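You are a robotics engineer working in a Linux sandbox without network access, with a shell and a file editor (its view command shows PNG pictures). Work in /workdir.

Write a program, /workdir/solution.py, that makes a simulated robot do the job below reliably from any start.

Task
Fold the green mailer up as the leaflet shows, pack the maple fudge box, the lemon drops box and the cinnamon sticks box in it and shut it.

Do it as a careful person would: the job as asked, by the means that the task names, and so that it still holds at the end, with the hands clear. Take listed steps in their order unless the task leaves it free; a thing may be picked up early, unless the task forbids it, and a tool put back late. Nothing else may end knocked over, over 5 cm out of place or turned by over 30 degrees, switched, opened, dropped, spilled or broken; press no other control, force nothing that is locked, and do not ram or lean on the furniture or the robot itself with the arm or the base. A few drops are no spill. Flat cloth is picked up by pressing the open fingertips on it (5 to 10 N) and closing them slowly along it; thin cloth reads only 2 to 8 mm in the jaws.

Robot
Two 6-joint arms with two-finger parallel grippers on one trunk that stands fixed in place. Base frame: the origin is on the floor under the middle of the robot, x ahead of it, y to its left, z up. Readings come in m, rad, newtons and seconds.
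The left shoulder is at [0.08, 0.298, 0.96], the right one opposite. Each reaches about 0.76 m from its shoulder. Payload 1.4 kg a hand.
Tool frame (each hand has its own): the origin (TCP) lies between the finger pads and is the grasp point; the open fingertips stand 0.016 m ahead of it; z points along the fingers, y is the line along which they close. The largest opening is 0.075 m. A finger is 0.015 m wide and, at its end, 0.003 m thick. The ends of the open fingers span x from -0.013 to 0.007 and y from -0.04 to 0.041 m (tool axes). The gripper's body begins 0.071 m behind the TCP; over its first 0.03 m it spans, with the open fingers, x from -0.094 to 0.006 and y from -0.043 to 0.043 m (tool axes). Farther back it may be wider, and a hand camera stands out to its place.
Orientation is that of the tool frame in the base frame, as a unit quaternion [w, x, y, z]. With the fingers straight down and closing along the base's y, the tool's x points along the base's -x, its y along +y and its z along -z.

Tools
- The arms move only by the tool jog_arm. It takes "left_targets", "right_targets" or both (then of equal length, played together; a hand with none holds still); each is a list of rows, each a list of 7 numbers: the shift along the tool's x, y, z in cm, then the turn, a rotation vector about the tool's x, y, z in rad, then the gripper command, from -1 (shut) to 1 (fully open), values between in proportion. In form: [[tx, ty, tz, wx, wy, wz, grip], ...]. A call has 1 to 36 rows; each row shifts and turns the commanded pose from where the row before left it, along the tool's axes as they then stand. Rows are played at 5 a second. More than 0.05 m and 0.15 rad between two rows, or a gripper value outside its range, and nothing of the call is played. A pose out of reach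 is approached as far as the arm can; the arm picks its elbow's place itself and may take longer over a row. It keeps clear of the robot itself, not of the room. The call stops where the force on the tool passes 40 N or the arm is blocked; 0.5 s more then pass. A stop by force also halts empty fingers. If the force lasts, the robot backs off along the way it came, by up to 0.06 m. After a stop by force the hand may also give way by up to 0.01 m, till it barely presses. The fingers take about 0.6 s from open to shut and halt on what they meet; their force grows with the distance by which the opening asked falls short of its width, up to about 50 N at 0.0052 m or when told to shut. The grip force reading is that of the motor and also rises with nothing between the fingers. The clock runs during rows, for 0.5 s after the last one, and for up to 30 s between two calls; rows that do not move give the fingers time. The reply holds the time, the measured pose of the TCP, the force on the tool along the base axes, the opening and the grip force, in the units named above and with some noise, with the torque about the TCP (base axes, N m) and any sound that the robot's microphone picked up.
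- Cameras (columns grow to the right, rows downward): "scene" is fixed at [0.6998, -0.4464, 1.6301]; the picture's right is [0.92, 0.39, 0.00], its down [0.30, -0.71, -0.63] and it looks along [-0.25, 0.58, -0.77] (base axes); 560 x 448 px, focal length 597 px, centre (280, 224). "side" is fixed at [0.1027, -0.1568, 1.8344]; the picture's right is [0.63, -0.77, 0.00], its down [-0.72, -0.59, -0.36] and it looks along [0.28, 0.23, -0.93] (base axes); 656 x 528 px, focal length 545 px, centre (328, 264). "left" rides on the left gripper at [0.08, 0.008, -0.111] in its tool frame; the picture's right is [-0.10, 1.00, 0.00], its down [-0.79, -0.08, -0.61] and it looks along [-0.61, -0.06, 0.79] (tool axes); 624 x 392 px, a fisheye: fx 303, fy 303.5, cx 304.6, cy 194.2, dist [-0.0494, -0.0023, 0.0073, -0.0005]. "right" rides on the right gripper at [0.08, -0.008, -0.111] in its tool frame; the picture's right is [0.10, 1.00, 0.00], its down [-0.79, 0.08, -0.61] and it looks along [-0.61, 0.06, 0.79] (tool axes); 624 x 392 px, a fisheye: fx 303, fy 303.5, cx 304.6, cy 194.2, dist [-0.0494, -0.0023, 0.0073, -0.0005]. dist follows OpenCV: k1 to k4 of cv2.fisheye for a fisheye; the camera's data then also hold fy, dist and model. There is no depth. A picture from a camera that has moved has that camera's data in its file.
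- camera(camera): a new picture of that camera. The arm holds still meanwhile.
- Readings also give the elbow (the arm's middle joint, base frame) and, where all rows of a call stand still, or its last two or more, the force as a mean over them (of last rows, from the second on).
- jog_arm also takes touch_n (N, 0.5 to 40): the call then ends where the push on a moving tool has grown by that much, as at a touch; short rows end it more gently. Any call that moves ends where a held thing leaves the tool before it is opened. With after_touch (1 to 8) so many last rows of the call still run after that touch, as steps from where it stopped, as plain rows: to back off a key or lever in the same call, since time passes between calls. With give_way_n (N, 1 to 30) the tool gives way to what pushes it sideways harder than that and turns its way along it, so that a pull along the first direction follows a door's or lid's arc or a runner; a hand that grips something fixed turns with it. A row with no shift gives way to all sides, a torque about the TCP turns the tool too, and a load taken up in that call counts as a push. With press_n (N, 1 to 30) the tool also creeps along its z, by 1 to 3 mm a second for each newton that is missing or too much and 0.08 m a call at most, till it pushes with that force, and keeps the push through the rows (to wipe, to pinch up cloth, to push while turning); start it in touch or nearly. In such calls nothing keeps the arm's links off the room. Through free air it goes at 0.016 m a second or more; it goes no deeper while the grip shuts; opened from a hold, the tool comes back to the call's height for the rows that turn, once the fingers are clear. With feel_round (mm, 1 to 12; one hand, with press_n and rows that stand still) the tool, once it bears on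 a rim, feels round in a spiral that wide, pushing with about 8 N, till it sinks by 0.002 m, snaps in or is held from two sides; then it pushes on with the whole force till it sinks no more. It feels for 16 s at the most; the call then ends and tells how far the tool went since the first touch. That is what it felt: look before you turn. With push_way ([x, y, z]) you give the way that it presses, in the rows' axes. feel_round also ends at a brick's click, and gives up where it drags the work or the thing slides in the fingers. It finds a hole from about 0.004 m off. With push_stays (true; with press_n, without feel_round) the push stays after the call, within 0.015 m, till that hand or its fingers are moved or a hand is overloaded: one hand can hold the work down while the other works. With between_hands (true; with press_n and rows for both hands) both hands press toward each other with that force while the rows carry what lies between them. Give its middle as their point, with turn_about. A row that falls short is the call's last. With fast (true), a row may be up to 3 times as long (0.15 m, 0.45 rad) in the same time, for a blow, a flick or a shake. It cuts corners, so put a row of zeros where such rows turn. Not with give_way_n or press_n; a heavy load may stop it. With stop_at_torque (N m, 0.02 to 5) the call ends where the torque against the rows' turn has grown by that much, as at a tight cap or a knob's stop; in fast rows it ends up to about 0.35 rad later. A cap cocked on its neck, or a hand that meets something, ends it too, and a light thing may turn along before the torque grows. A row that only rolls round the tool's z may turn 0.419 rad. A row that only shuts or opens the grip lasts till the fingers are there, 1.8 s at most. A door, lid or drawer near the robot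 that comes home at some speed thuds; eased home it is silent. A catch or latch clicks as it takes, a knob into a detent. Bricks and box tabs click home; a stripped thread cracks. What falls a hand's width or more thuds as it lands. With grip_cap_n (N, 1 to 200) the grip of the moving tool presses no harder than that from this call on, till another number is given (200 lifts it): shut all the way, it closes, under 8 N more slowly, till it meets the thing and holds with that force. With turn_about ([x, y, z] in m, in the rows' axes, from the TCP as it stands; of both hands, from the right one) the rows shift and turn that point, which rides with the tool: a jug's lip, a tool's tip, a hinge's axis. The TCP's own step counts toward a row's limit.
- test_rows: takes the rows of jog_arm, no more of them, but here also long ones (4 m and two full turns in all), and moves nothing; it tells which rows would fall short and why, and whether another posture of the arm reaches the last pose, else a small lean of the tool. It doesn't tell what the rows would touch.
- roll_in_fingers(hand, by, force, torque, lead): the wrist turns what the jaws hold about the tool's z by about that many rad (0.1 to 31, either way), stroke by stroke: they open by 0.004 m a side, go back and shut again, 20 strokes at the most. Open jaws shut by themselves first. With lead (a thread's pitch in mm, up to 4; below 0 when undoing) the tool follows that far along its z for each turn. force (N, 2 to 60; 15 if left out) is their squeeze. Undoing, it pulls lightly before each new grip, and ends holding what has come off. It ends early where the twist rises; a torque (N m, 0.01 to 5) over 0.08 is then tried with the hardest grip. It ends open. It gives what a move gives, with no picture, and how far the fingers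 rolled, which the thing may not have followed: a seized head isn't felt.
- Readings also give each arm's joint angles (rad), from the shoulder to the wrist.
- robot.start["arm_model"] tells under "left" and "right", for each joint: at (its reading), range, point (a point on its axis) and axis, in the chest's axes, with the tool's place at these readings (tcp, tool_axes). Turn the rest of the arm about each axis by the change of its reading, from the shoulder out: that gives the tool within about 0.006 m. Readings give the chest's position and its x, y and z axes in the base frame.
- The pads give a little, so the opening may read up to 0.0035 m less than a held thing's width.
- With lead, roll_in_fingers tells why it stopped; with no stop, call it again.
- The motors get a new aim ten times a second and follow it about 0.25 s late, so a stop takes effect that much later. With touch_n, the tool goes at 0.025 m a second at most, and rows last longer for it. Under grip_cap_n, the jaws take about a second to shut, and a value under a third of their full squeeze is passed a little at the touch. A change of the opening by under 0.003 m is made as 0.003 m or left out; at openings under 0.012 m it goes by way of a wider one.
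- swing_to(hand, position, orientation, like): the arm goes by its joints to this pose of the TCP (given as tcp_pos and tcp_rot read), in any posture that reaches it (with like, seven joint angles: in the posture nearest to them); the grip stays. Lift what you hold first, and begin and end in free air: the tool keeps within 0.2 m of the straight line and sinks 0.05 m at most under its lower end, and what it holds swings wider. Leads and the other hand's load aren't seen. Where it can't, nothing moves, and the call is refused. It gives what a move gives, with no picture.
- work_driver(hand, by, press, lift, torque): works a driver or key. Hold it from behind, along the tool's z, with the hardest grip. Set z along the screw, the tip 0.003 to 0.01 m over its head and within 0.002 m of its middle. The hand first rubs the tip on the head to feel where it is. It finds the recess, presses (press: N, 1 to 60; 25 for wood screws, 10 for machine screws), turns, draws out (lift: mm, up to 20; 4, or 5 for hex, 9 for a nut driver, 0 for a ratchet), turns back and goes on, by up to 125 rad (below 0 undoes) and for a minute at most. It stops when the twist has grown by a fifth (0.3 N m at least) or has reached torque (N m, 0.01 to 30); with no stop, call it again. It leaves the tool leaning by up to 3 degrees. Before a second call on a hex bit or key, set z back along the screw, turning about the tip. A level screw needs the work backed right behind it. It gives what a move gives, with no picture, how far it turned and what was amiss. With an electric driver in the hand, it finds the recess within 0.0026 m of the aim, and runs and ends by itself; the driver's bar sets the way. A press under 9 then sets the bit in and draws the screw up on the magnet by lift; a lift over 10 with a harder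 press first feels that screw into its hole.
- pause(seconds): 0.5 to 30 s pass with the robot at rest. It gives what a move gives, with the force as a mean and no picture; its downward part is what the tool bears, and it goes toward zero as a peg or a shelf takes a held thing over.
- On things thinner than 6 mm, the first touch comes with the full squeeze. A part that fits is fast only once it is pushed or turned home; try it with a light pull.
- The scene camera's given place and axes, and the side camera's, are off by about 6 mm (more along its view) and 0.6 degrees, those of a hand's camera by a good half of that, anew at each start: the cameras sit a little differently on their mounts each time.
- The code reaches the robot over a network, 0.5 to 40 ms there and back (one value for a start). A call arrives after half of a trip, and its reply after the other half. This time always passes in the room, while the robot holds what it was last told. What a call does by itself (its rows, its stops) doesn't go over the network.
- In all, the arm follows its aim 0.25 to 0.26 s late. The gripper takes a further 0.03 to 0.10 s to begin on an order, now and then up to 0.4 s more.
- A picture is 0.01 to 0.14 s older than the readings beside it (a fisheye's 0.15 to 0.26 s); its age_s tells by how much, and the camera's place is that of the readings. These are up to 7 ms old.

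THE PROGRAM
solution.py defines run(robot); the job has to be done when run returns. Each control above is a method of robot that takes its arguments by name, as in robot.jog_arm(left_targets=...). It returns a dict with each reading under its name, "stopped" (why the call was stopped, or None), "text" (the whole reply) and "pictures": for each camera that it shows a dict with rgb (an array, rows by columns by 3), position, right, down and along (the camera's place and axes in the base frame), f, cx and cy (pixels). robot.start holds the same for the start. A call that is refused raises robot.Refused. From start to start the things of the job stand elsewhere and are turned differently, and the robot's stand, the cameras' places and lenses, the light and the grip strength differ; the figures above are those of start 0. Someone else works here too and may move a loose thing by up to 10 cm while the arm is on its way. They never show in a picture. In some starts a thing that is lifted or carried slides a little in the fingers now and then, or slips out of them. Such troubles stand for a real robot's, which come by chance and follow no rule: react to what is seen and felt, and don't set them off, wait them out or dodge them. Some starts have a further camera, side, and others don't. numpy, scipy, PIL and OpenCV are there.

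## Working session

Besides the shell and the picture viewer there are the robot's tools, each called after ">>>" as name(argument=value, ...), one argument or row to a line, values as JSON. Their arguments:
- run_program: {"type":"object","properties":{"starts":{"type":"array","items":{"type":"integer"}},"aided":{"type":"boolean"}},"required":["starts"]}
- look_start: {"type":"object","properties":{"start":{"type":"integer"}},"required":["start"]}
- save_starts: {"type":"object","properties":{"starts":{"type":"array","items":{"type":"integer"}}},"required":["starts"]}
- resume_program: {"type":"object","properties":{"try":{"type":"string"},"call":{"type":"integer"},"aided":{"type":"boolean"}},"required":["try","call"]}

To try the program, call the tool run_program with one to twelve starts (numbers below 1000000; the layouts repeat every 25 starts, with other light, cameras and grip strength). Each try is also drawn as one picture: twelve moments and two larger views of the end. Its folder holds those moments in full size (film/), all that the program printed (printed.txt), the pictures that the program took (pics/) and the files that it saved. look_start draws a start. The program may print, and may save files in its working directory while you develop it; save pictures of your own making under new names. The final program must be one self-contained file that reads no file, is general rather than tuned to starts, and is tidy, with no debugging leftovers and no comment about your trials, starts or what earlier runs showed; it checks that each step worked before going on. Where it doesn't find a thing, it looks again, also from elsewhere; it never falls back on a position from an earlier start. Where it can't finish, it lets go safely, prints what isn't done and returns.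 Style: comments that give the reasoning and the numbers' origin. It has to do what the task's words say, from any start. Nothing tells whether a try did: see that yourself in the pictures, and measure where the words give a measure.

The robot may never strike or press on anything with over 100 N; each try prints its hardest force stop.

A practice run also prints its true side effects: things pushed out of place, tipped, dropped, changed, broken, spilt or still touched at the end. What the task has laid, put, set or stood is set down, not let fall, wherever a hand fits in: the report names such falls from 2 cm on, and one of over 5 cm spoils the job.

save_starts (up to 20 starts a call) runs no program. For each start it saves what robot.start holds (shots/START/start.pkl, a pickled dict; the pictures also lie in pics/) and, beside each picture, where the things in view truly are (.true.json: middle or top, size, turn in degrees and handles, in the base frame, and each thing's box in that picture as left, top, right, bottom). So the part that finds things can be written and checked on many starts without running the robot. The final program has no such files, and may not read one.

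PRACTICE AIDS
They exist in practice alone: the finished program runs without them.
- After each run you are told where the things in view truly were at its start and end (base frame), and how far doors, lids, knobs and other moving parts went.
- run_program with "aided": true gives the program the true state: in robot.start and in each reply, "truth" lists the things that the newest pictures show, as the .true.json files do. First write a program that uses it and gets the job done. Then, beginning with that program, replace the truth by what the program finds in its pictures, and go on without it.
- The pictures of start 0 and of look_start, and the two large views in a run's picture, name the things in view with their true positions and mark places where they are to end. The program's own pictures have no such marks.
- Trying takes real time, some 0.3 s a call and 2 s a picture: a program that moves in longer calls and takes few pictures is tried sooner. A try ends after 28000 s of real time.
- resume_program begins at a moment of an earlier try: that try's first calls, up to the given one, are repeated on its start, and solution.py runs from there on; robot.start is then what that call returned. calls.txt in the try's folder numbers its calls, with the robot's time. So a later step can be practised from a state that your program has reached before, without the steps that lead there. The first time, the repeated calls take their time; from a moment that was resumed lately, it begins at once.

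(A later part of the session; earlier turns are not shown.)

```bash
cd /workdir; cat src/g_act.py src/h_jobs.py
```

```text
# ------------------------------------------------------------------ acting
class Worker(Body):
    def __init__(self, robot):
        super().__init__(robot)
        self.room, self.eyes = Room(), Tracker(self.arms)
        self.cameras = list(robot.start['pictures'])

    @property
    def mailer(self):
        return self.eyes.mailer

    def bulk(self, hand):
        return arm_bulk(hand, self.arms[hand].joints(), self.arms[hand].width)

    def travel(self, hand, q, opening=None):
        arm = self.arms[hand]
        opening = arm.opening if opening is None else opening
        if arm.lost:
            self.recover(hand)
        way = route(self.room, hand, inverse(hand, *arm.wanted), q, max(opening, arm.opening), self.mailer, self.bulk(other(hand)))
        arm.trim = np.zeros(6)
        if not self.play({hand: [(*forward(hand, x)[:2], opening, NO_FORCE) for x in way]}):
            raise Failed(f'the {hand} arm was stopped on its way')

    def park(self, hand):
        if np.abs(self.arms[hand].q_read - PARK[hand]).max() > 0.2:
            self.travel(hand, PARK[hand])

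    def begin(self, stroke):
        """Brings the hand to the first step of a stroke; the other arm makes way if it has to."""
        hand, first = stroke.hand, stroke.steps[0]
        rest = self.bulk(other(hand))
        if not self.arms[other(hand)].force.any() and min(
                self.room.clearance(hand, stroke.joints(step), step.opening, rest) for step in stroke.steps) < min(stroke.score, 0.01):
            self.park(other(hand))
        self.travel(hand, stroke.joints(first), first.opening)

    def path(self, stroke, steps, pace, least=1):
        arm, path, axes = self.arms[stroke.hand], [], turn(stroke.place[2] * Z)
        for step in steps:
            p, R = stroke.pose(step)
            force = axes @ step.force
            wrench = np.r_[force, np.cross(to_room(stroke.place, step.point) - p, force) + axes @ step.torque]
            path += arm.line(p + stroke.shift, R, 0.0 if step.shut else step.opening, wrench, pace, least, path[-1] if path else None)
        return path

    def follow(self, stroke, steps, pace=0.008, least=1, **options):
        return self.play({stroke.hand: self.path(stroke, steps, pace, least)}, **options)

    def miss(self, stroke, step):
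        """How far the stroke's tool point is from where a step has it, in the base frame."""
        tip = stroke.tip * [1, step.opening / 2, 1]
        (p0, R0), (p1, R1) = self.arms[stroke.hand].pose(), stroke.pose(step)
        return p1 + R1 @ tip - p0 - R0 @ tip

    def settle(self, stroke, step, within=0.0012, **options):
        """Brings the tool point home in free air, against the joints' friction."""
        for k in range(5):
            self.follow(stroke, [step, step], **options)    # the wrist takes a moment longer to come to rest
            print('   settle', (1000 * self.miss(stroke, step)).round(1))
            if np.linalg.norm(self.miss(stroke, step)) < within:
                break
            self.arms[stroke.hand].correct()

    def track(self, stroke, steps, pace=0.006, rows=2, most=1.0, **options):
        """Follows steps in short calls, making up after each for what the load held the arm back."""
        path = self.path(stroke, steps, pace)
        for k in range(0, len(path), rows):
            if not self.play({stroke.hand: path[k:k + rows]}, **options):
                return False
            self.arms[stroke.hand].correct(0.6, most)
        return True

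    def views(self, cameras):
        if set(cameras) & set(HANDS):
            self.robot.pause(seconds=0.5)    # a hand camera's picture is up to 0.26 s old
        self.eyes.follow_arms()
        return [View(name, self.picture(name), self.arms) for name in cameras if name in self.cameras]

    def look(self, *cameras):
        self.seen = self.views(cameras)
        state, spread, expected, found = self.eyes.fit(self.seen)
        self.eyes.accept(state, spread)
        return expected, found

    def view_from(self, hand, target, distances, cost=None, opening=FULL_OPEN, aim=0.3):
        """Brings a hand's camera to look at a point, so many rad beyond its own fingertips."""
        options = spread(-Z, 50, 12, 12)
        options = np.tile(options, (len(distances), 1, 1))
        sight = turn([0, aim, 0]) @ unit(-LENS * [1, 0, 1])
        tips = LENS * [1, 0, 1] + np.repeat(distances, len(options) // len(distances))[:, None] * sight
        step = Step(target, opening, self.mailer)
        effort = 0.001 * np.abs(inverse(hand, *step.pose(options, tips)) - self.arms[hand].q_read).sum(1)
        job = Job([step], options, tips, effort + (cost(options @ sight) if cost else 0))
        strokes = best_strokes(self.room, [job], hand, np.zeros(3), self.bulk(other(hand)))
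        if not strokes:
            raise Failed(f'the {hand} hand has no room to look')
        self.begin(strokes[0])

    def hold(self, stroke, force=16):
        above, down = stroke.steps
        self.begin(stroke)
        self.follow(stroke, [down.but(force=0 * Z, point=down.point - 0.002 * Z)])
        stroke.shift = stroke.shift - self.miss(stroke, down)
        self.follow(stroke, [down.but(force=-force * Z)], least=4)

    def let_go(self, stroke):
        above, down = stroke.steps
        self.follow(stroke, [down.but(force=0 * Z), above], least=2)

    def drag(self, goal, holds, force=14):
        """Slides the mailer under two fingertips, as far toward a place as one hand gets in one go."""
        start, best = self.mailer.place, (-1,)
        for share in (1, 0.7, 0.4):
            places = start + share * (goal - start) * np.linspace(0, 1, 4)[:, None]
            for job, hand in itertools.product(holds, HANDS):
                score = job.rank(self.room, hand, places).min(0)
                if score.max(initial=-1) > best[0]:
                    best = score.max(), Stroke(job, hand, score.argmax(), score.max(), start)
            if best[0] > 0:
                break
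        else:
            raise Failed('no hand can slide the mailer')
        stroke, goal = best[1], places[-1]
        self.park(other(stroke.hand))
        self.hold(stroke, force)
        arm, down = self.arms[stroke.hand], stroke.steps[1].but(force=-force * Z)
        first = arm.pose()[1]
        self.note('held', stroke, down)
        for k in range(3):
            path, aim = [], stroke.place + (goal - start)
            for place in np.linspace(stroke.place, aim, 2 + int(np.abs((goal - start) * [1, 1, 0.15]).max() / 0.006))[1:]:
                stroke.place = place
                path += self.path(stroke, [down], 1)[-1:]
            self.play({stroke.hand: path + path[-1:]})
            self.note('slid', stroke, down)
            p, R = arm.pose()
            line = R[:, 1] * [1, 1, 0]
            yaw = places[0, 2] + np.arctan2(np.cross(first[:, 1], line)[2], first[:, 1] @ line)
            start = np.r_[(p + R @ stroke.tip - to_room([0, 0, yaw], down.point))[:2], yaw]
            print('  at', start, goal)
            if np.abs((goal - start) * [1, 1, 0.15]).max() < 0.006:
                break
        stroke.place, stroke.shift = start, stroke.shift * Z
        self.follow(stroke, [down], least=2)
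        for k, value, size in zip((0, 1, 5), start, (0.008, 0.008, 0.06)):
            self.eyes.reset(k, value, size)
        self.let_go(stroke)
        self.note('let go', stroke, stroke.steps[0])

    def pinch(self, stroke, press=18):
        above, flat, *rolled, away = stroke.steps
        hinge = unit(turn_of(rolled[-1].swing))
        self.take(stroke)
        wide = flat.but(opening=FULL_OPEN, force=0 * Z)
        self.settle(stroke, wide.but(point=flat.point + 0.008 * Z))
        self.follow(stroke, [wide.but(point=flat.point - 0.003 * Z)], 0.003)
        self.note('touch', stroke, wide)
        stroke.shift = -self.miss(stroke, wide)
        # the outer tip has to stay on the table while the jaws shut, hence the torque
        self.follow(stroke, [wide.but(force=-press * Z, torque=-0.35 * hinge)], least=4)
        self.follow(stroke, [wide.but(force=-press * Z, torque=-0.35 * hinge, shut=True)], least=7, grip_cap_n=9)
        width = self.arms[stroke.hand].width
        self.note('shut', stroke, wide.but(opening=width))
        stroke.shift = -self.miss(stroke, wide.but(opening=width))
        top = np.linalg.norm(turn_of(rolled[-1].swing))
        arc = [flat.but(opening=width, shut=True, swing=turn(a * hinge), force=-np.interp(a, [0.15, 0.5], [press, 10]) * Z, torque=0.1 * hinge)
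               for a in np.r_[np.arange(2, 16, 2) * DEG, np.linspace(16 * DEG, top, 12)]]
        self.follow(stroke, arc)
        self.robot.pause(seconds=4)
        self.note('rolled', stroke, arc[-1])
        self.follow(stroke, [wide.but(swing=arc[-1].swing)], least=3, grip_cap_n=200)
        self.follow(stroke, [away])
        self.note('away', stroke, away)

    def take(self, stroke):
        """Goes to a stroke's start, has a last look from there and aims anew."""
        self.begin(stroke)
        self.look(stroke.hand)
        stroke.place = self.mailer.place

    def swing_back(self, stroke):
        _, start, grip, *arc, ease, rest, opened, away = stroke.steps
        arm = self.arms[stroke.hand]
        self.take(stroke)
        self.settle(stroke, start, 0.002)
        free = arm.trim
        self.follow(stroke, [grip], least=5)
        self.note('grip', stroke, grip)
        self.track(stroke, arc + 2 * arc[-1:])
        self.robot.pause(seconds=4)
        self.note('peak', stroke, arc[-1])
        arm.trim = free
        self.follow(stroke, [ease, rest])
        self.follow(stroke, [opened, away], least=4)
        self.note('away', stroke, away)

    def note(self, *a):
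        pass


# ------------------------------------------------------- the folding strokes
# A crease keeps two thirds of what it was bent beyond 16 degrees, once it has been held
# there for a few seconds. So a wall that is to stand upright is folded nearly flat.
def kept(peak):
    return 0.665 * (peak - 16)


def peak_for(rest):
    return rest / 0.665 + 16


SHUT_TIP = TIP * Z
ANY_WAY = spread(-Z, 60)
PINCH_ROLL = 50


def from_upright(options):
    return np.arccos(np.clip(-options[:, 2, 2], -1, 1)) / DEG


def finger_tips(options, way):
    """Tool points on the tip of that finger which lies in a given direction."""
    return np.sign(options[:, :, 1] @ way)[:, None] * Y + TIP * Z


def lowest_corner(options):
    return 0.005 * np.clip(-20 * options[:, 2, :1], -1, 1) * X


def pinch_jobs(m, name, spots, touch, roll=PINCH_ROLL):
    """One fingertip stands on a crease, the other takes the panel's edge; the hand then rolls about the crease."""
    way, hinge = m.way(name), m.hinge(name)
    options = turn(-hinge * 2.3 * DEG) @ family(way, (-8, 0, 8), [0])    # the outer tip is lower by the card's thickness
    tips = finger_tips(options, -way) + lowest_corner(options)
    jobs = []
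    for x, y in spots:
        anchor = m.at(x, y, 3)
        rolled = [Step(anchor, 0.068, m.bent({name: a}), touch, swing=turn(hinge * a * DEG), force=-Z) for a in (0, roll / 2, roll)]
        away = Step(anchor + 0.03 * Z - 0.02 * way, FULL_OPEN, m.bent({name: kept(roll)}), swing=rolled[-1].swing)
        jobs.append(Job([Step(anchor + 0.025 * Z, FULL_OPEN, m), *rolled, away], options, tips, 0.0003 * np.abs(options[:, :, 2] @ hinge) / DEG))
    return jobs


LEVEL_TIPS = np.concatenate([family(turn(a * DEG * Z) @ X, range(-40, 41, 10), [0]) for a in range(0, 180, 15)])


def press_jobs(m, spots, opening=0.07):
    """Both fingertips press a flat part of the card on the table."""
    flat = [name for name in PANELS if m.face(name)[2] > 0.99 and m.on(name, *1000 * PANELS[name].middle)[2] < TABLE + 0.008]
    tips = SHUT_TIP + lowest_corner(LEVEL_TIPS)
    return [Job([Step(m.at(x, y, 30), opening, m), Step(m.at(x, y, 3), opening, m, (*flat, 'table'), force=-Z)],
                LEVEL_TIPS, tips, 0.00005 * from_upright(LEVEL_TIPS)) for x, y in spots]


def pushing(m, name, x, y, opening=0.0, touch=(), **more):
    """The fingertip on a panel's outer face, but never in the table."""
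    point = np.maximum(m.on(name, x, y, -1.5), [-9, -9, TABLE + 0.006])
    return Step(point, opening, m, (name, 'table', *touch), name, **more)


def gripping(m, name, x, y, opening=CARD, **more):
    """The jaws on both faces of a panel; the options are given as on the flat blank."""
    return Step(m.on(name, x, y), opening, m, (name,), swing=m.frames[name][0], shut=opening == CARD, **more)


def back_jobs(m, peak):
    """The lid covers the back wall from behind, so a wing serves as the handle that swings both over."""
    jobs, now = [], m.angle('back')
    for (side, s), (first, last) in itertools.product(SIDES.items(), ((20, -12), (35, -20))):
        wing = 'wing ' + side

        def at(a, bend, opening=CARD, **more):
            return gripping(m.bent({'back': a, 'lid': np.interp(a, [now, 60], [m.angle('lid'), -20]), wing: bend}), wing, s * 130, 193, opening, **more)
        start, end = at(now, first, 0.07).but(mailer=m), gripping(m.bent({'back': kept(peak)}), wing, s * 130, 193, 0.07)
        arc = [at(a, np.interp(a, [50, 120], [first, last])) for a in np.linspace(now, peak, 9)]
        steps = [start.but(back=0.05, touch=()), start, *arc, at((peak + kept(peak)) / 2, last / 2), end.but(opening=CARD, shut=True), end, end.but(back=0.05)]
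        options = np.array([tool_axes(turn(s * a * DEG * Z) @ (-s * X), way * Z) for a in range(-10, 51, 10) for way in (1, -1)])
        jobs.append(Job(steps, options, 0 * Z, 0.0001 * (first - 20)))
    return jobs


def front_jobs(m, peak):
    jobs, now = [], m.angle('front')
    options = spread(unit([0, 0.45, -1]), 45, 8, 15)
    options = options[options[:, 1, 2] > 0.15]
    for x in (-55, 55):
        arc = [pushing(m.bent({'front': a}), 'front', x, -112) for a in np.linspace(now + 5, peak, 8)]
        start = m.at(x, -66 - 71 * np.cos(now * DEG), 6)
        after = m.bent({'front': kept(peak)})
        ease = pushing(m.bent({'front': kept(peak) - 10}), 'front', x, -112)
        steps = [Step(start - 0.02 * Y + 0.04 * Z, 0, m), Step(start, 0, m, ['table', 'front'], 'front'), *arc, arc[-3], ease,
                 ease.but(mailer=after, against=None, touch=(), point=ease.point - 0.035 * Y + 0.04 * Z)]
        jobs.append(Job(steps, options, SHUT_TIP, 0.0001 * np.maximum(35 - from_upright(options), 0), tip_first=arc[-1:]))
    return jobs


def ear_jobs(m, name, peak):
    """An ear is pushed low down, where the push has little lever to bend its wall back."""
    s, end = SIDES[name[-1]], 1 if name.startswith('back') else -1
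    jobs, now = [], m.angle(name)
    for follow in (0, 0.5):    # the hand may turn with the ear by this share
        angles = np.linspace(now - 20, peak, 7)
        arc = [pushing(m.bent({name: a}), name, s * 130, end * 82, swing=turn(-s * end * follow * (a - peak) * DEG * Z)) for a in angles]
        arc[0].mailer, arc[0].against = m, None
        after = m.bent({name: kept(peak)})
        out = Step(after.at(s * 125, end * 5, 45), 0, after)
        options = ANY_WAY[ANY_WAY[:, :, 2] @ arc[-1].mailer.face(name) > 0]
        steps = [Step(arc[0].point + [s * 0.03, 0, 0.03], 0, m, swing=arc[0].swing), *arc, out]
        jobs.append(Job(steps, options, SHUT_TIP, 0.002 * follow, tip_first=arc[-2:]))
    return jobs


def strip_jobs(m, side):
    """One finger raises a side strip and tips its inner wall over; the other then comes down outside the outer wall."""
    s, (outer, top, inner) = SIDES[side], (f'{part} {side}' for part in ('outer', 'top', 'inner'))
    ears, strip = {f'{wall} ear {side}': 90 for wall in ('front', 'back')}, (outer, top, inner)
    now, jobs = m.angle(inner) + m.angle(top), []
    options = family(X, range(-30, 31, 10), [0])
    tips = finger_tips(options, -s * X)
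    for y, tilt in itertools.product((-38, -15, 15), (0, 25)):
        arc = []
        for a, b, r, opening in ((3, now + 5, 232, 0), (25, 40, 230, 0), (55, 48, 228, 0), (90, 62, 226, 0.03), (90, 90, 224, 0.07), (90, 120, 222, 0.056),
                                 (90, 145, 217, 0.034), (90, 180, 210, 0.0097)):
            bent = m.bent({**ears, outer: a, top: b / 2 - 9 * (b < 85), inner: b / 2 + 9 * (b < 85)})
            arc.append(pushing(bent, inner, s * r, y, opening, (*strip, *ears), swing=turn(s * Y * tilt * DEG * np.clip((110 - a - b) / 60, 0, 1))))
        start = m.at(s * 256, y, 7)
        steps = [Step(start + 0.04 * Z, 0, m, swing=arc[0].swing), Step(start, 0, m, ['table'], inner, arc[0].swing), *arc,
                 Step(arc[-1].point + [-s * 0.01, 0, 0.065], 0.03, arc[-1].mailer)]
        jobs.append(Job(steps, options, tips, 0.00005 * from_upright(options) + 0.002 * (tilt == 0)))
    return jobs
```

```bash
cd /workdir; cat src/f_see.py src/dbg.py; for e in 12 13 14; do echo "#### e$e"; cat src/e$e.py; done; cat mk.sh lib.py feas.py sheet.py
```

```text
# ------------------------------------------------------------------ seeing
# One Kalman filter holds the mailer's state, each arm's joint errors (a lasting part,
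# and a passing part that changes with the posture) and each camera's seat on its mount.
CAMERAS = ('left', 'right', 'scene', 'side')
MAILER = slice(0, 6 + len(CREASES))
LASTING = {hand: slice(MAILER.stop + 12 * k, MAILER.stop + 12 * k + 6) for k, hand in enumerate(HANDS)}
PASSING = {hand: slice(s.stop, s.stop + 6) for hand, s in LASTING.items()}
MOUNT = {name: slice(MAILER.stop + 24 + 6 * k, MAILER.stop + 30 + 6 * k) for k, name in enumerate(CAMERAS)}
PASSING_SIZE = np.array([4, 6, 8, 9, 6, 8]) / 1000
LENS = np.array([0.0805, 0.008, -0.111])
# The fingers' outline as their own camera sees it (mm; y from the pad's face).
FINGER_OUTLINE = np.array([[6, 11.0, -19], [6, 7.9, -10], [5.5, 2.5, 16], [5.5, 0, 16], [-5, 0, 16], [-22.3, 0, -4], [-28, 0, -12]]) / 1000
SUBTREE = {name: [name] for name in PANELS}
for _name in CREASES[::-1]:
    SUBTREE[PANELS[_name].parent] += SUBTREE[_name]


class View:
    """A picture, and the camera's pose as the filter corrects it."""

    def __init__(self, name, picture, arms):
        self.name, self.data = name, picture
        self.rgb = gaussian_filter(picture['rgb'].astype(np.float32), (0.7, 0.7, 0))
        r, g, b = np.moveaxis(self.rgb, -1, 0)
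        self.light = (r + g + b) / 3
        self.excess = g - (r + b) / 2
        self.green = (g - r) / (self.light + 15)    # card about 0.5, grey 0, wood below 0
        self.read = np.array(picture['position']), Rotation.from_matrix(np.array([picture[k] for k in ('right', 'down', 'along')]).T).as_matrix()
        self.arms = {hand: (arm.q_read - arm.slack(), arm.width) for hand, arm in arms.items()}
        if name in HANDS:
            p, R = arms[name].pose_read
            self.seat = R.T @ (self.read[0] - p), R.T @ self.read[1]

    def place(self, state):
        self.joints = {hand: q + state[LASTING[hand]] + state[PASSING[hand]] for hand, (q, _) in self.arms.items()}
        p, R = self.read
        if self.name in HANDS:
            self.tool = forward(self.name, self.joints[self.name])
            p, R = self.tool[0] + self.tool[1] @ self.seat[0], self.tool[1] @ self.seat[1]
        mount = state[MOUNT[self.name]]
        self.eye, self.axes = p + R @ mount[:3], R @ turn(mount[3:])

    def project(self, points):
        d = self.data
        x, y, z = np.moveaxis((points - self.eye) @ self.axes, -1, 0)
        if 'dist' not in d:
            z = np.maximum(z, 1e-3)
            return np.stack([d['cx'] + d['f'] * x / z, d['cy'] + d['f'] * y / z], -1)
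        r = np.maximum(np.hypot(x, y), 1e-9)
        a = np.minimum(np.arctan2(r, z), 1.5)
        s = a * np.polyval([*d['dist'][::-1], 1], a * a) / r
        return np.stack([d['cx'] + d['f'] * x * s, d['cy'] + d['fy'] * y * s], -1)

    def rays(self, pixels):
        d = self.data
        u = (pixels - [d['cx'], d['cy']]) / [d['f'], d.get('fy', d['f'])]
        r = np.maximum(np.linalg.norm(u, axis=-1, keepdims=True), 1e-9)
        a = np.arctan(r)
        if 'dist' in d:
            for _ in range(6):
                a = r / np.polyval([*d['dist'][::-1], 1], a * a)
        return np.concatenate([u / r * np.sin(a), np.cos(a)], -1) @ self.axes.T

    def sample(self, image, pixels):
        return map_coordinates(image, [pixels[..., 1], pixels[..., 0]], order=1, mode='nearest')

    def shows(self, points, pad=0.006):
        """Which points are in the picture and not behind the robot."""
        pixels = self.project(points)
        rows, columns = self.light.shape
        far = np.linalg.norm(points - self.eye, axis=-1)
        rays = (points - self.eye) / far[..., None]
        seen = np.all((pixels > 4) & (pixels < [columns - 5, rows - 5]), -1) & (rays @ self.axes[:, 2] > 0.5)
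        for hand, q in self.joints.items():
            opening = self.arms[hand][1]
            if hand == self.name:
                p, R = self.tool[:2]
                mask = np.zeros((rows, columns), np.uint8)
                plate = np.array([[x, y, z] for x in (0.008, -0.094) for y in (-0.062, 0.062) for z in (-0.056, -0.097)])
                for part in (*np.split(finger_points(p, R, opening), 2), p + plate @ R.T):
                    cv2.fillConvexPoly(mask, cv2.convexHull(self.project(part).astype(np.int32)), 1)
                mask[mask[:, columns // 2].argmax() if opening > 0.03 else rows * 5 // 6:] = 1
                seen &= self.sample(cv2.dilate(mask, np.ones((13, 13), np.uint8)), pixels) == 0
            else:
                centres, radii = arm_bulk(hand, q, opening)
                along = np.clip(rays @ (centres - self.eye).T, 0, far[..., None])
                seen &= np.all(np.linalg.norm(self.eye + along[..., None] * rays[..., None, :] - centres, axis=-1) > radii + pad, -1)
        for low, high in TRUNK:
            a, b = (np.array(low) - self.eye) / rays, (np.array(high) + pad - self.eye) / rays
            enter, leave = np.minimum(a, b).max(-1), np.maximum(a, b).min(-1)
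            seen &= ~((enter < leave) & (enter < far) & (leave > 0))
        return seen

    def hits(self, mailer, pixels):
        """The nearest panel along each pixel's ray (-1 for none), and how far off it is."""
        rays = self.rays(pixels)
        which, far = np.full(rays.shape[:-1], -1), np.full(rays.shape[:-1], 9.0)
        for k, (name, panel) in enumerate(PANELS.items()):
            R, t = mailer.frames[name]
            eye, way = (self.eye - t) @ R, rays @ R
            for z in (-CARD / 2, CARD / 2):
                s = (z - eye[2]) / (way[..., 2] + 1e-12)
                hit = (s > 0) & (s < far) & (panel.outside(eye + s[..., None] * way) < 1e-4)
                which[hit], far[hit] = k, s[hit]
        return which, far

    def camera_motion(self, points):
        """How points seem to move, for each entry of the filter that moves this camera."""
        moves = np.zeros((len(points), MOUNT['side'].stop, 3))
        moves[:, MOUNT[self.name]] = -np.concatenate([self.axes.T + 0 * points[:, None], np.cross(self.axes.T, (points - self.eye)[:, None])], 1)
        if self.name in HANDS:
            moves[:, LASTING[self.name]] = moves[:, PASSING[self.name]] = -np.cross(self.tool[3], points[:, None] - self.tool[2])
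        return moves

    def slope(self, points, normals):
        """Pixels along each normal for a metre along each base axis."""
        return dot((self.project(points[:, None] + 1e-4 * np.eye(3)) - self.project(points)[:, None]) / 1e-4, normals[:, None])

    def normals(self, points, along, outward):
        pixels = self.project(points)
        t = unit(self.project(points + 1e-4 * along) - pixels + 1e-12)
        n = np.c_[t[:, 1], -t[:, 0]]
        return pixels, n * np.sign(dot(self.project(points + 1e-4 * outward) - pixels, n) + 1e-15)[:, None]


def rim_samples():
    rows = []
    for k, panel in enumerate(PANELS.values()):
        for j, (a, e, n) in enumerate(zip(panel.corners, panel.edges, panel.normals)):
            count = int(np.linalg.norm(e) / 0.005)
            rows += [[k, 10 * k + j, *(a + e * (i + 0.5) / count), *unit(e), *n] for i in range(count) if count > 1]
    rows = np.array(rows)
    notch = (np.abs(rows[:, 2]) < 0.014) & (rows[:, 3] < -0.12)
    tabs = (np.abs(rows[:, 2]) > 0.24) & (np.abs(np.abs(rows[:, 3]) - 0.03) < 0.014)
    return rows[~notch & ~tabs]


RIM = rim_samples()


class Edges:
    """The mailer's edges that a view should show, each with its line of search."""

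    def __init__(self, view, mailer):
        panel = RIM[:, 0].astype(int)
        R, t = (np.array([mailer.frames[name][k] for name in PANELS])[panel] for k in (0, 1))
        points, along, outward = (np.einsum('nij,nj->ni', R, RIM[:, k:k + 3]) for k in (2, 5, 8))
        points += t
        pixels, normals = view.normals(points, along, outward)
        # of the card's two faces, the one that lies farther out in the picture makes the outline
        thick = R[:, :, 2] * CARD / 2
        points += thick * np.sign(dot(view.project(points + thick) - pixels, normals))[:, None]
        pixels = view.project(points)
        far = np.linalg.norm(points - view.eye, axis=1)
        (inside, near), (outside, beyond) = (view.hits(mailer, pixels + d * normals) for d in (-1.5, 2.5))
        free = (outside < 0) & (view.hits(mailer, pixels + 6 * normals)[0] < 0)
        keep = view.shows(points) & (inside >= 0) & (near > far - 0.012) & free
        self.points, self.pixels, self.normals, self.far = points[keep], pixels[keep], normals[keep], far[keep]
        self.panel, self.edge, self.free = panel[keep], RIM[keep, 1].astype(int), free[keep]
        moves = view.camera_motion(self.points)
        moves[:, :3], moves[:, 3:6] = np.eye(3), np.cross(np.eye(3), (self.points - mailer.frames['floor'][1])[:, None])
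        names = np.array(list(PANELS))[self.panel]
        for name in CREASES:
            R, t = mailer.frames[name]
            moved = np.isin(names, SUBTREE[name])
            moves[moved, INDEX[name]] = np.cross(mailer.hinge(name), self.points[moved] - t - R @ PANELS[name].crease)
        self.slopes = np.einsum('nij,nj->ni', moves, view.slope(self.points, self.normals))


def find_steps(view, image, pixels, normals, reach):
    """Along each normal, the likeliest step from card to something else: its offset, and whether there is one."""
    s = np.arange(-reach.max(initial=0) // 1 - 3, reach.max(initial=0) + 3.6, 0.5)
    line = pixels[:, None] + normals[:, None] * s[:, None]
    green, excess = view.sample(image, line), view.sample(view.excess, line)
    rows, columns = view.light.shape
    inside = np.all((line > 1) & (line < [columns - 2, rows - 2]), -1)
    mid, before, after = s[4:-4], green[:, :-8], green[:, 8:]
    drop = np.clip(before, -0.3, 0.35) - np.clip(after, -0.3, 0.35)
    fall = excess[:, 3:-5] - excess[:, 5:-3]
    peak = (fall >= np.roll(fall, 1, 1)) & (fall >= np.roll(fall, -1, 1)) & inside[:, :-8] & inside[:, 8:]
    score = drop * peak * (before > 0.12) * (after < 0.55 * before) * (np.abs(mid) <= reach[:, None]) * (drop > 0.15)
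    k = np.clip((score * np.exp(-(mid / reach[:, None]) ** 2)).argmax(1), 1, len(mid) - 2)
    n = np.arange(len(k))
    a, b, c = fall[n, k - 1], fall[n, k], fall[n, k + 1]
    return mid[k] + np.clip(0.25 * (c - a) / np.maximum(2 * b - a - c, 1e-6), -0.5, 0.5), score[n, k] > 0


class Tracker:
    def __init__(self, arms):
        self.arms = arms
        size = np.zeros(MOUNT['side'].stop)
        size[MAILER] = [0.02, 0.02, 0.0003, 0.001, 0.001, 0.1] + [0.002] * len(CREASES)
        for name in CAMERAS:    # the task's figures for the mounts; for the joints, its 2 to 6 degrees
            size[MOUNT[name]] = np.array([0.006, 0.006, 0.009, 0.0105, 0.0105, 0.0105]) * (0.6 if name in HANDS else 1)
        for hand in HANDS:
            size[LASTING[hand]], size[PASSING[hand]] = [0.02, 0.03, 0.04, 0.04, 0.04, 0.04], PASSING_SIZE
        self.state, self.spread = np.zeros(len(size)), np.diag(size ** 2)
        self.posture = {hand: arms[hand].q_read for hand in HANDS}

    @property
    def mailer(self):
        return Mailer(self.state[MAILER])

    def sigma(self, name):
        return np.sqrt(self.spread[INDEX[name], INDEX[name]]) / DEG

    def reset(self, index, value, size):
        self.state[index] = value
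        self.spread[index] = self.spread[:, index] = 0
        self.spread[index, index] = size ** 2

    def expect(self, angles, size):
        for name, angle in angles.items():
            self.reset(INDEX[name], angle * DEG, size * DEG)

    def loosen(self, shift, angle):
        """The mailer may have slid by so many metres and turned by so many degrees."""
        for k, size in ((0, shift), (1, shift), (5, angle * DEG)):
            self.spread[k, k] += size ** 2

    def follow_arms(self):
        for hand, arm in self.arms.items():
            moved = np.abs(arm.q_read - self.posture[hand])
            keep = np.exp(-np.minimum(moved, 0.02) * 10 - moved.sum() / 2)
            s = PASSING[hand]
            self.state[s] *= keep
            self.spread[s] *= keep[:, None]
            self.spread[:, s] *= keep
            self.spread[s, s] += np.diag((1 - keep ** 2) * PASSING_SIZE ** 2)
            self.posture[hand], arm.error = arm.q_read, self.state[LASTING[hand]] + self.state[s]

    def solve(self, state, slopes, offsets, sigmas, groups, scale):
        """One robust Gauss-Newton step. Samples along one edge share their errors, so they count as three."""
        share = np.minimum(1, 3 / np.bincount(groups)[groups]) / sigmas ** 2
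        wanted = offsets + slopes @ (state - self.state)
        prior, left = np.linalg.inv(self.spread), offsets
        for k in range(6):
            weight = share / (1 + (left / np.maximum(scale / 1.5 ** k, sigmas)) ** 2) ** 2
            spread = np.linalg.inv(prior + slopes.T * weight @ slopes)
            change = spread @ (slopes.T @ (weight * wanted))
            left = wanted - slopes @ change
        return self.state + change, spread, left

    def fit(self, views, state=None, rounds=7):
        """Fits the model's edges to the pictures. Gives state, spread and, by panel, the edge samples expected and found."""
        state, spread = self.state if state is None else state, self.spread
        for k in range(rounds):
            parts = []
            for n, view in enumerate(views):
                view.place(state)
                e = Edges(view, Mailer(state[MAILER]))
                pixel = view.data['f'] / e.far / 1000    # pixels to a millimetre
                doubt = np.sqrt(np.maximum(dot(e.slopes @ (spread + self.spread / 4 ** k), e.slopes), 0))
                reach = np.clip(2.5 * doubt + 2 + pixel, 3, 40)
                offsets, found = find_steps(view, view.green, e.pixels, e.normals, reach)
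                parts.append((e.slopes, offsets, np.hypot(0.4, 0.45 * pixel), e.edge + 200 * n, reach, found, e.panel))
            slopes, offsets, sigmas, groups, reach, found, panel = map(np.concatenate, zip(*parts))
            good = found.copy()
            if found.any():
                state, spread, left = self.solve(state, slopes[found], offsets[found], sigmas[found], groups[found], reach[found])
                good[found] = np.abs(left) < 3 * sigmas[found]
                self.left = np.median(np.abs(left))
        return state, spread, np.bincount(panel, minlength=len(PANELS)), np.bincount(panel[good], minlength=len(PANELS))

    def accept(self, state, spread):
        self.state, self.spread = state, (spread + spread.T) / 2
        self.follow_arms()

    def fit_fingers(self, view):
        """Finds a hand camera's seat from its own open fingertips, seen against the card."""
        state, opening = self.state, view.arms[view.name][1]
        # the dark fingers mirror some green, so here the plain excess of green tells card from finger
        card = 0.35 * view.excess / max(10, np.percentile(view.excess[120:240, 180:440], 75))
        t = np.linspace(0.1, 0.9, 6)[:, None]
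        local = np.vstack([a + (b - a) * t for a, b in zip(FINGER_OUTLINE, FINGER_OUTLINE[1:])])
        along = np.repeat(np.diff(FINGER_OUTLINE, axis=0), len(t), 0)
        local, along, inward = (np.vstack([v * [1, s, 1] for s in (1, -1)]) for v in
                                (local + opening / 2 * Y, along, [0, 0.005, -0.02] - local))
        groups, shift = np.arange(len(local)) // len(t), np.zeros((len(local), 2))
        for k, reach in enumerate((4, 4, 3, 3)):
            view.place(state)
            p, R = view.tool[:2]
            points = p + local @ R.T
            pixels, normals = view.normals(points, along @ R.T, inward @ R.T)
            if k == 0:
                tries = np.stack(np.meshgrid(np.arange(-32, 33), np.arange(-26, 27)), -1).reshape(-1, 1, 2)
                fit = np.clip(view.sample(card, pixels + tries - 2 * normals) - view.sample(card, pixels + tries + 2 * normals), -0.3, 0.3)
                shift = np.vstack([np.broadcast_to(tries[half.sum(1).argmax()], (half.shape[1], 2)) for half in np.split(fit, 2, 1)])
            offsets, found = find_steps(view, card, pixels + shift, normals, np.full(len(local), float(reach)))
            offsets, shift = offsets + dot(shift, normals), 0 * shift
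            if min(half.mean() for half in np.split(found, 2)) < 0.5:
                return False
            slopes = np.einsum('nij,nj->ni', view.camera_motion(points), view.slope(points, normals))
            slopes[:, :MOUNT['left'].start] = 0
            state, spread, left = self.solve(state, slopes[found], offsets[found], np.full(found.sum(), 0.9), groups[found], np.full(found.sum(), 60.0 if k == 0 else 4.0))
        self.finger_left = np.array([np.mean(left[groups[found] == g]) if np.any(groups[found] == g) else np.nan for g in range(12)])
        if np.median(np.abs(left)) > 1:
            return False
        self.accept(state, spread)
        return True

import pickle
np.set_printoptions(precision=3, suppress=True, linewidth=200, formatter={'float':lambda v:f'{v:.4g}' if abs(v)>1e-4 else '0'})
LOG=[]
class Spy:
    def __init__(s,robot): s.robot=robot; s.start=robot.start; s.Refused=robot.Refused; s.last=robot.start; s.truth={}; s.note(robot.start); s.n=0
    def note(s,r):
        for t in r.get('truth') or []: s.truth[t['name']]=t
    def __getattr__(s,k):
        f=getattr(s.robot,k)
        def g(**kw):
            r=f(**kw); s.note(r); s.n+=1
            if 'left_tcp_pos' in r: s.last={a:b for a,b in r.items() if a not in('pictures','truth','text')}
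            LOG.append(dict(call=k,n=s.n,kw=kw if k=='camera' else None,r=s.last,truth=dict(s.truth),fresh=[t['name'] for t in r.get('truth') or []],pic=r['pictures'][kw['camera']] if k=='camera' else None,text=r.get('text','')[-300:] if k!='camera' else ''))
            return r
        return g
    def ang(s): return {k[13:]:t['now'] for k,t in s.truth.items() if 'now' in t and abs(t['now'])>0.3}
    def frame(s):
        m=s.truth['green mailer']; return np.array([*m['centre'][:2],0.75]),turn([0,0,m['yaw']*DEG])
def savelog(): pickle.dump(LOG,open('log.pkl','wb'))
def tname(n):
    s={'L':'left ','R':'right '}.get(n[-1],''); n=n[:-2] if s else n
    return 'green mailer '+s+{'front':'front wall','back':'back wall','tuck':'tuck flap','wing':'lid wing','outer':'outer wall','top':'wall top','inner':'inner wall'}.get(n,n)
def true_mailer(tr,fresh=None):
    m=tr['green mailer']; st=np.zeros(6+len(CREASES)); st[:2]=m['centre'][:2]; st[5]=m['yaw']*DEG
    for n in CREASES:
        if tname(n) in tr: st[INDEX[n]]=tr[tname(n)]['now']*DEG
    if fresh:
        ax=turn(st[5]*Z); get=lambda n,k:np.array(tr[tname(n)][k]); has=lambda n:tname(n) in fresh
        def el(n,sg):
            a=ax.T@get(n,'axis')*(-SIDES[n[-1]]); a=a*sg; return np.arctan2(a[2],a[1]*sg)
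        for wall,sg in(('back',1),('front',-1)):
            for sd in 'LR':
                if not has(wall) and has(f'{wall} ear {sd}'): st[INDEX[wall]]=el(f'{wall} ear {sd}',sg)
        if not(has('back') or has('back ear L') or has('back ear R')) and has('lid'):
            a=ax.T@(get('lid','pivot')-[*st[:2],TABLE+.0015]); st[INDEX['back']]=np.arctan2(a[2],a[1]-.0566)
        for sd in 'LR':
            if not has('lid') and has('wing '+sd): st[INDEX['lid']]=(el('wing '+sd,1)+1)%(2*np.pi)-1-st[INDEX['back']]
        for n in ('front','back','lid'):
            if not has(n): tr[tname(n)]={**tr.get(tname(n),{}),'now':round(st[INDEX[n]]/DEG,1)}
        M=Mailer(st); A=[];B=[]
        for n in CREASES:
            if tname(n) in fresh:
                P=PANELS[n]; R,t=M.frames[n]; v=t+R@(P.crease+P.axis*dot(P.middle-P.crease,P.axis))
                if n[:-2] in('outer','top','inner') or n in('front','back','lid','tuck'): A.append(v[:2]-st[:2]); B.append(np.array(tr[tname(n)]['pivot'][:2])-st[:2])
        if A:
            A=np.array(A);B=np.array(B); st[5]+=np.sum(A[:,0]*B[:,1]-A[:,1]*B[:,0])/(np.sum(A*A)+0.004)
    return Mailer(st)
def tm(robot): return true_mailer(robot.truth,LOG[-1]['fresh'] if LOG else list(robot.truth))
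def angs(robot):
    t=tm(robot); fr=LOG[-1]['fresh'] if LOG else []; ab=lambda n:n.replace('front ear ','fe').replace('back ear ','be').replace(' ','')
    return ' '.join(f"{ab(n)}{'=' if tname(n) in fr else '~'}{t.angle(n):.0f}" for n in CREASES if abs(t.angle(n))>2)+(f" TILT{robot.truth['green mailer']['tilt']}" if robot.truth['green mailer']['tilt']>1 else '')
def cmp(w,tag=''):
    t=tm(w.robot); m=w.mailer; fr=LOG[-1]['fresh']
    print(tag,'n',w.robot.n,'pose err',((m.state[:2]-t.state[:2])*1000).round(1),round((m.yaw-t.yaw)/DEG,1),{n:(round(t.angle(n),1),round(m.angle(n),1)) for n in CREASES if tname(n) in fr and abs(m.angle(n)-t.angle(n))>1.5})
def sync(w,pose=True):
    t=tm(w.robot)
    w.eyes.expect({n:t.angle(n) for n in CREASES},0.5)
    if pose:
        for k,s in ((0,0.0007),(1,0.0007),(5,0.003)): w.eyes.reset(k,t.state[k],s)
def loc(w,p): m=w.mailer; return (m.axes.T@(p-m.origin)*1000).round(1)
def calib(w):
    sync(w); aid_room(w)
    for h in HANDS: w.park(h)
    w.look('scene','side')
    for h in HANDS:
        m=w.mailer
        w.view_from(h,m.at(0,60,0),[0.2,0.23],lambda s:0.015*(1+s[:,2]),aim=-0.1)
        v=w.views([h]); ok=w.eyes.fit_fingers(v[0]); st,sp,e,f=w.eyes.fit(v); w.eyes.accept(st,sp); print(h,ok,e.sum(),f.sum(),w.eyes.left)
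        for x,y in ((-110,-60),(110,-60)):
            w.view_from(h,m.at(x,y,0),[0.2,0.25]); e,f=w.look(h); print(h,e.sum(),f.sum(),w.eyes.left,w.arms[h].error*1000)
        w.park(h)
    cmp(w)
def _note(w,tag,stroke,step):
    A=w.arms[stroke.hand]; ax=turn(stroke.place[2]*Z); t=tm(w.robot); m=w.mailer
    print(f'{w.robot.n} {tag}: off',(-ax.T@w.miss(stroke,step)*1000).round(1),'rot',(ax.T@turn_of(A.pose()[1]@stroke.pose(step)[1].T)/DEG).round(0),'w',round(A.width*1000,1),'F',(ax.T@A.load).round(0),'trim',(A.trim*1000).round(0).astype(int),angs(w.robot),'moved',np.r_[loc(w,t.origin)[:2],(t.yaw-m.yaw)/DEG].round(0),w.reply.get('sound') or w.reply.get('sounds') or '')
Worker.note=_note
def aid_room(w):
    l=w.robot.truth['lemon drops box']; o=np.array([*l['centre'][:2],TABLE]); R=turn(l['yaw']*DEG*Z); r=w.room
    r.blocks['board']=(o,R,np.array([-.078,-.133,0]),np.array([.078,.133,.034]))
    r.blocks['leaflet']=(o+R@[0,.28,0],R@turn(-28*DEG*X),np.array([-.66,0,0]),np.array([.02,.1,.34]))
    r.edge=(o+R@[0,-.19,0],R@Y)
def pick(w,jobs,holds=None,hands=HANDS):
    s,a,b=best_pair(w.room,jobs,holds,w.mailer.place,hands)
    print('pick',round(s*1000,1),[len(j.options) for j in jobs],*[(x.hand,x.R[:,2].round(2),x.R[:,0].round(2),(x.steps[1].point*1000).round(0)[:2]) for x in (a,b) if x])
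    if a is None: raise Failed('no stroke')
    return a,b
def trace(w,S,steps,pace=0.008,tag='s',**k):
    for i,s in enumerate(steps):
        w.follow(S,[s],pace,**k); w.note(f'{tag}{i}',S,s)
def snap(w,*c):
    for n in c or ('scene',): w.picture(n)
def ckpt(w,name,**extra):
    d=dict(arms={h:dict(a.__dict__) for h,a in w.arms.items()},eyes={k:v for k,v in w.eyes.__dict__.items() if k!='arms'},room=dict(w.room.__dict__),truth=w.robot.truth,n=w.robot.n,extra=extra,
           w={k:v for k,v in w.__dict__.items() if k not in('robot','arms','eyes','room','reply','seen')})
    pickle.dump(d,open(f'ck_{name}.pkl','wb')); print('CKPT',name,'call',w.robot.n)
CK=None
def restore(w):
    import base64
    d=pickle.loads(base64.b64decode(CK))
    w.cameras=CAMERAS
    for h,a in w.arms.items(): a.__dict__.update(d['arms'][h])
    w.eyes.__dict__.update(d['eyes']); w.room.__dict__.update(d['room']); w.__dict__.update(d['w']); w.robot.truth={**d['truth'],**w.robot.truth}; w.robot.n=d['n']
    return d['extra']
def run(robot):
    robot=Spy(robot); w=Worker(robot)
    try: main(w)
    except Failed as e: print('FAILED',e)
    finally: savelog()
#### e12
BT=('back ear L','back ear R','wing L','wing R','outer L','outer R','table','back')
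def main(w):
    calib(w); ckpt(w,'cal')
    w.drag(np.array([0.33,-0.17,-90*DEG]),press_jobs(w.mailer.placed(),[(0,0)]))
    cmp(w,'dragged'); w.look('scene','side'); cmp(w,'seen'); sync(w); ckpt(w,'drag')
    m=w.mailer.placed()
    S,_=pick(w,pinch_jobs(m,'back',[(-108,55),(108,55)],BT))
    w.pinch(S); sync(w); snap(w); ckpt(w,'pinched')
    m=w.mailer.placed()
    S,H=pick(w,back_jobs(m,145),press_jobs(m,[(-140,0),(140,0),(-200,0),(200,0)],[m.bent({'back':a}) for a in (90,120,145)]))
    w.park(S.hand); w.hold(H); w.begin(S); w.look(S.hand); S.place=w.mailer.place
    for i,s in enumerate(S.steps[1:-2]):
        w.follow(S,[s]); w.note(f's{i}',S,s)
        if i in(2,4,6,8): snap(w)
    w.robot.pause(seconds=5); trace(w,S,S.steps[-2:]); snap(w,'scene','side')
#### e13
def main(w):
    restore(w); m=w.mailer.placed()
    S,H=pick(w,back_jobs(m,140),press_jobs(m,[(-200,0),(200,0),(-140,0),(140,0),(-115,-90),(115,-90)]))
    w.park(H.hand); w.park(S.hand); w.hold(H); w.begin(S); w.look(S.hand); S.place=w.mailer.place
    w.settle(S,S.steps[1]); w.note('at',S,S.steps[1]); free=w.arms[S.hand].trim
    w.follow(S,S.steps[2:3],least=5); w.note('grip',S,S.steps[2])
    for i,s in enumerate(S.steps[3:-4]):
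        w.track(S,[s]); w.note(f's{i}',S,s)
    for k in range(2): w.track(S,[s]); w.note(f's{i}',S,s)
    w.robot.pause(seconds=3); w.arms[S.hand].trim=free
    for s in S.steps[-4:]: w.follow(S,[s],least=3); w.note('b',S,s)
    snap(w,'scene','side'); sync(w); w.let_go(H); ckpt(w,'back')
#### e14
def main(w):
    restore(w); m=w.mailer.placed()
    w.arms['right'].lost=True
    S,_=pick(w,pinch_jobs(m,'front',[(-45,-56.6),(45,-56.6)],('front','floor','table')))
    w.pinch(S); sync(w); ckpt(w,'pinched'); m=w.mailer.placed()
    S,H=pick(w,front_jobs(m,150),press_jobs(m,[(-200,0),(200,0),(-140,0),(140,0),(60,30),(-60,30)]))
    w.park(H.hand); w.park(S.hand); w.hold(H); w.take(S); w.settle(S,S.steps[1],0.002); w.note('at',S,S.steps[1])
    for i,s in enumerate(S.steps[2:-3]):
        w.track(S,[s]); w.note(f's{i}',S,s)
    w.robot.pause(seconds=4)
    for s in S.steps[-3:]: w.follow(S,[s]); w.note('b',S,s)
    sync(w); w.let_go(H); ckpt(w,'front'); snap(w,'scene','side')
# usage: mk.sh exp.py [run ckptname]
cd /workdir; cat src/[a-w]_*.py src/dbg.py $1 > solution.py
if [ -n "$2" ]; then echo "CK='$(base64 -w0 runs/$(printf %03d $2)_*/ck_$3.pkl)'" >> solution.py; fi
python -c "import ast;ast.parse(open('solution.py').read())"
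import glob as _g
for _f in sorted(_g.glob('/workdir/src/[a-w]_*.py'))+['/workdir/src/dbg.py']: exec(compile(open(_f).read(),_f,'exec'))
from tt import truth,start
from sheet import load,sheet
def overlay(view,M,k=2):
    im=cv2.resize(view.data['rgb'],None,fx=k,fy=k,interpolation=cv2.INTER_CUBIC); e=Edges(view,M)
    for u,f in zip(e.pixels,e.free): cv2.circle(im,(int((u[0]+.5)*k),int((u[1]+.5)*k)),1,(255,0,255) if f else (255,255,0),-1)
    return im
_JI=Job.__init__
def _ji(self,steps,options,tips,*a,**k):
    self.all=(options,np.broadcast_to(tips,(len(options),3))); _JI(self,steps,options,tips,*a,**k)
Job.__init__=_ji
def why(job,n=3):
    O,T=job.all; S=np.array([hand_room(*s.pose(O,T),s.opening,s.mailer,s.touch) for s in job.steps]); print('best per step',(S.max(1)*1000).round(0))
    for k in np.argsort(-S.min(0))[:n]:
        print(' z',O[k][:,2].round(2),'x',O[k][:,0].round(2),(S[:,k]*1000).round(0))
        s=job.steps[S[:,k].argmin()]; p,R=s.pose(O[k],T[k]); c=p+HAND_BALLS[:,:3]@R.T; f=finger_points(p,R,s.opening)
        out={}
        for nme in PANELS:
            a=(s.mailer.gap(c,[nme])-HAND_BALLS[:,3]); b=min(s.mailer.gap(f,[nme]).min(),finger_gap((s.mailer.rims([nme])-p)@R,s.opening).min())
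            if a.min()<0.008: out[nme+' ball%d'%a.argmin()]=round(a.min()*1000)
            if b<0.004: out[nme]=round(b*1000)
        print('   ',out,'table',round((f[:,2].min()-TABLE)*1000),round(((c[:,2]-HAND_BALLS[:,3]).min()-TABLE)*1000))
from lib import *
import sys,time
def room_of(t):
    l=t['lemon drops box']; o=np.array([*l['centre'][:2],TABLE]); R=turn(l['yaw']*DEG*Z); r=Room()
    r.blocks['board']=(o,R,np.array([-.078,-.133,0]),np.array([.078,.133,.034]))
    r.blocks['leaflet']=(o+R@[0,.28,0],R@turn(-28*DEG*X),np.array([-.66,0,0]),np.array([.02,.1,.34]))
    r.edge=(o+R@[0,-.19,0],R@Y); return r
FLAT=Mailer(np.zeros(6+len(CREASES)))
def grid(i,m=FLAT):
    t=truth(i); r=room_of(t); c=t['green mailer']; p0=np.array([*c['centre'][:2],c['yaw']*DEG])
    P=np.array([p0+[x,y,a*DEG] for x in np.arange(-.18,.19,.03) for y in np.arange(-.18,.19,.03) for a in range(-75,76,15)])
    return r,p0,P[(r.fits(m,P)>0)|(np.abs(P-p0).sum(1)<1e-6)]
def cost(P,p0): return np.hypot(*(P-p0)[:,:2].T)+0.15*np.abs((P-p0)[:,2])
def sc(r,jobs,P,hands=HANDS): return np.max([j.rank(r,h,P).max(1,initial=-1) for j in jobs for h in hands],0)
import pickle,sys,numpy as np,cv2,glob
def load(n): return pickle.load(open(glob.glob(f'runs/{int(n):03d}_*/log.pkl')[0],'rb'))
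def sheet(ims,cols,out,w=624,h=392):
    ims=[cv2.resize(i,(w,h),interpolation=cv2.INTER_AREA) if i.shape[:2]!=(h,w) else i for i in ims]
    ims+=[np.zeros_like(ims[0])]*(-len(ims)%cols)
    cv2.imwrite(out,np.vstack([np.hstack(ims[r:r+cols]) for r in range(0,len(ims),cols)])[...,::-1])
if __name__=='__main__':
    L=[l for l in load(sys.argv[1]) if l['pic'] is not None]; print([(k,l['kw']['camera']) for k,l in enumerate(L)])
    idx=list(map(int,sys.argv[2:])) or range(len(L))
    sheet([cv2.putText(L[i]['pic']['rgb'].copy(),f"{i}:{L[i]['n']}",(4,20),0,0.6,(255,255,0),2) for i in idx],3 if len(idx)>4 else 2,'v/s.png')
```

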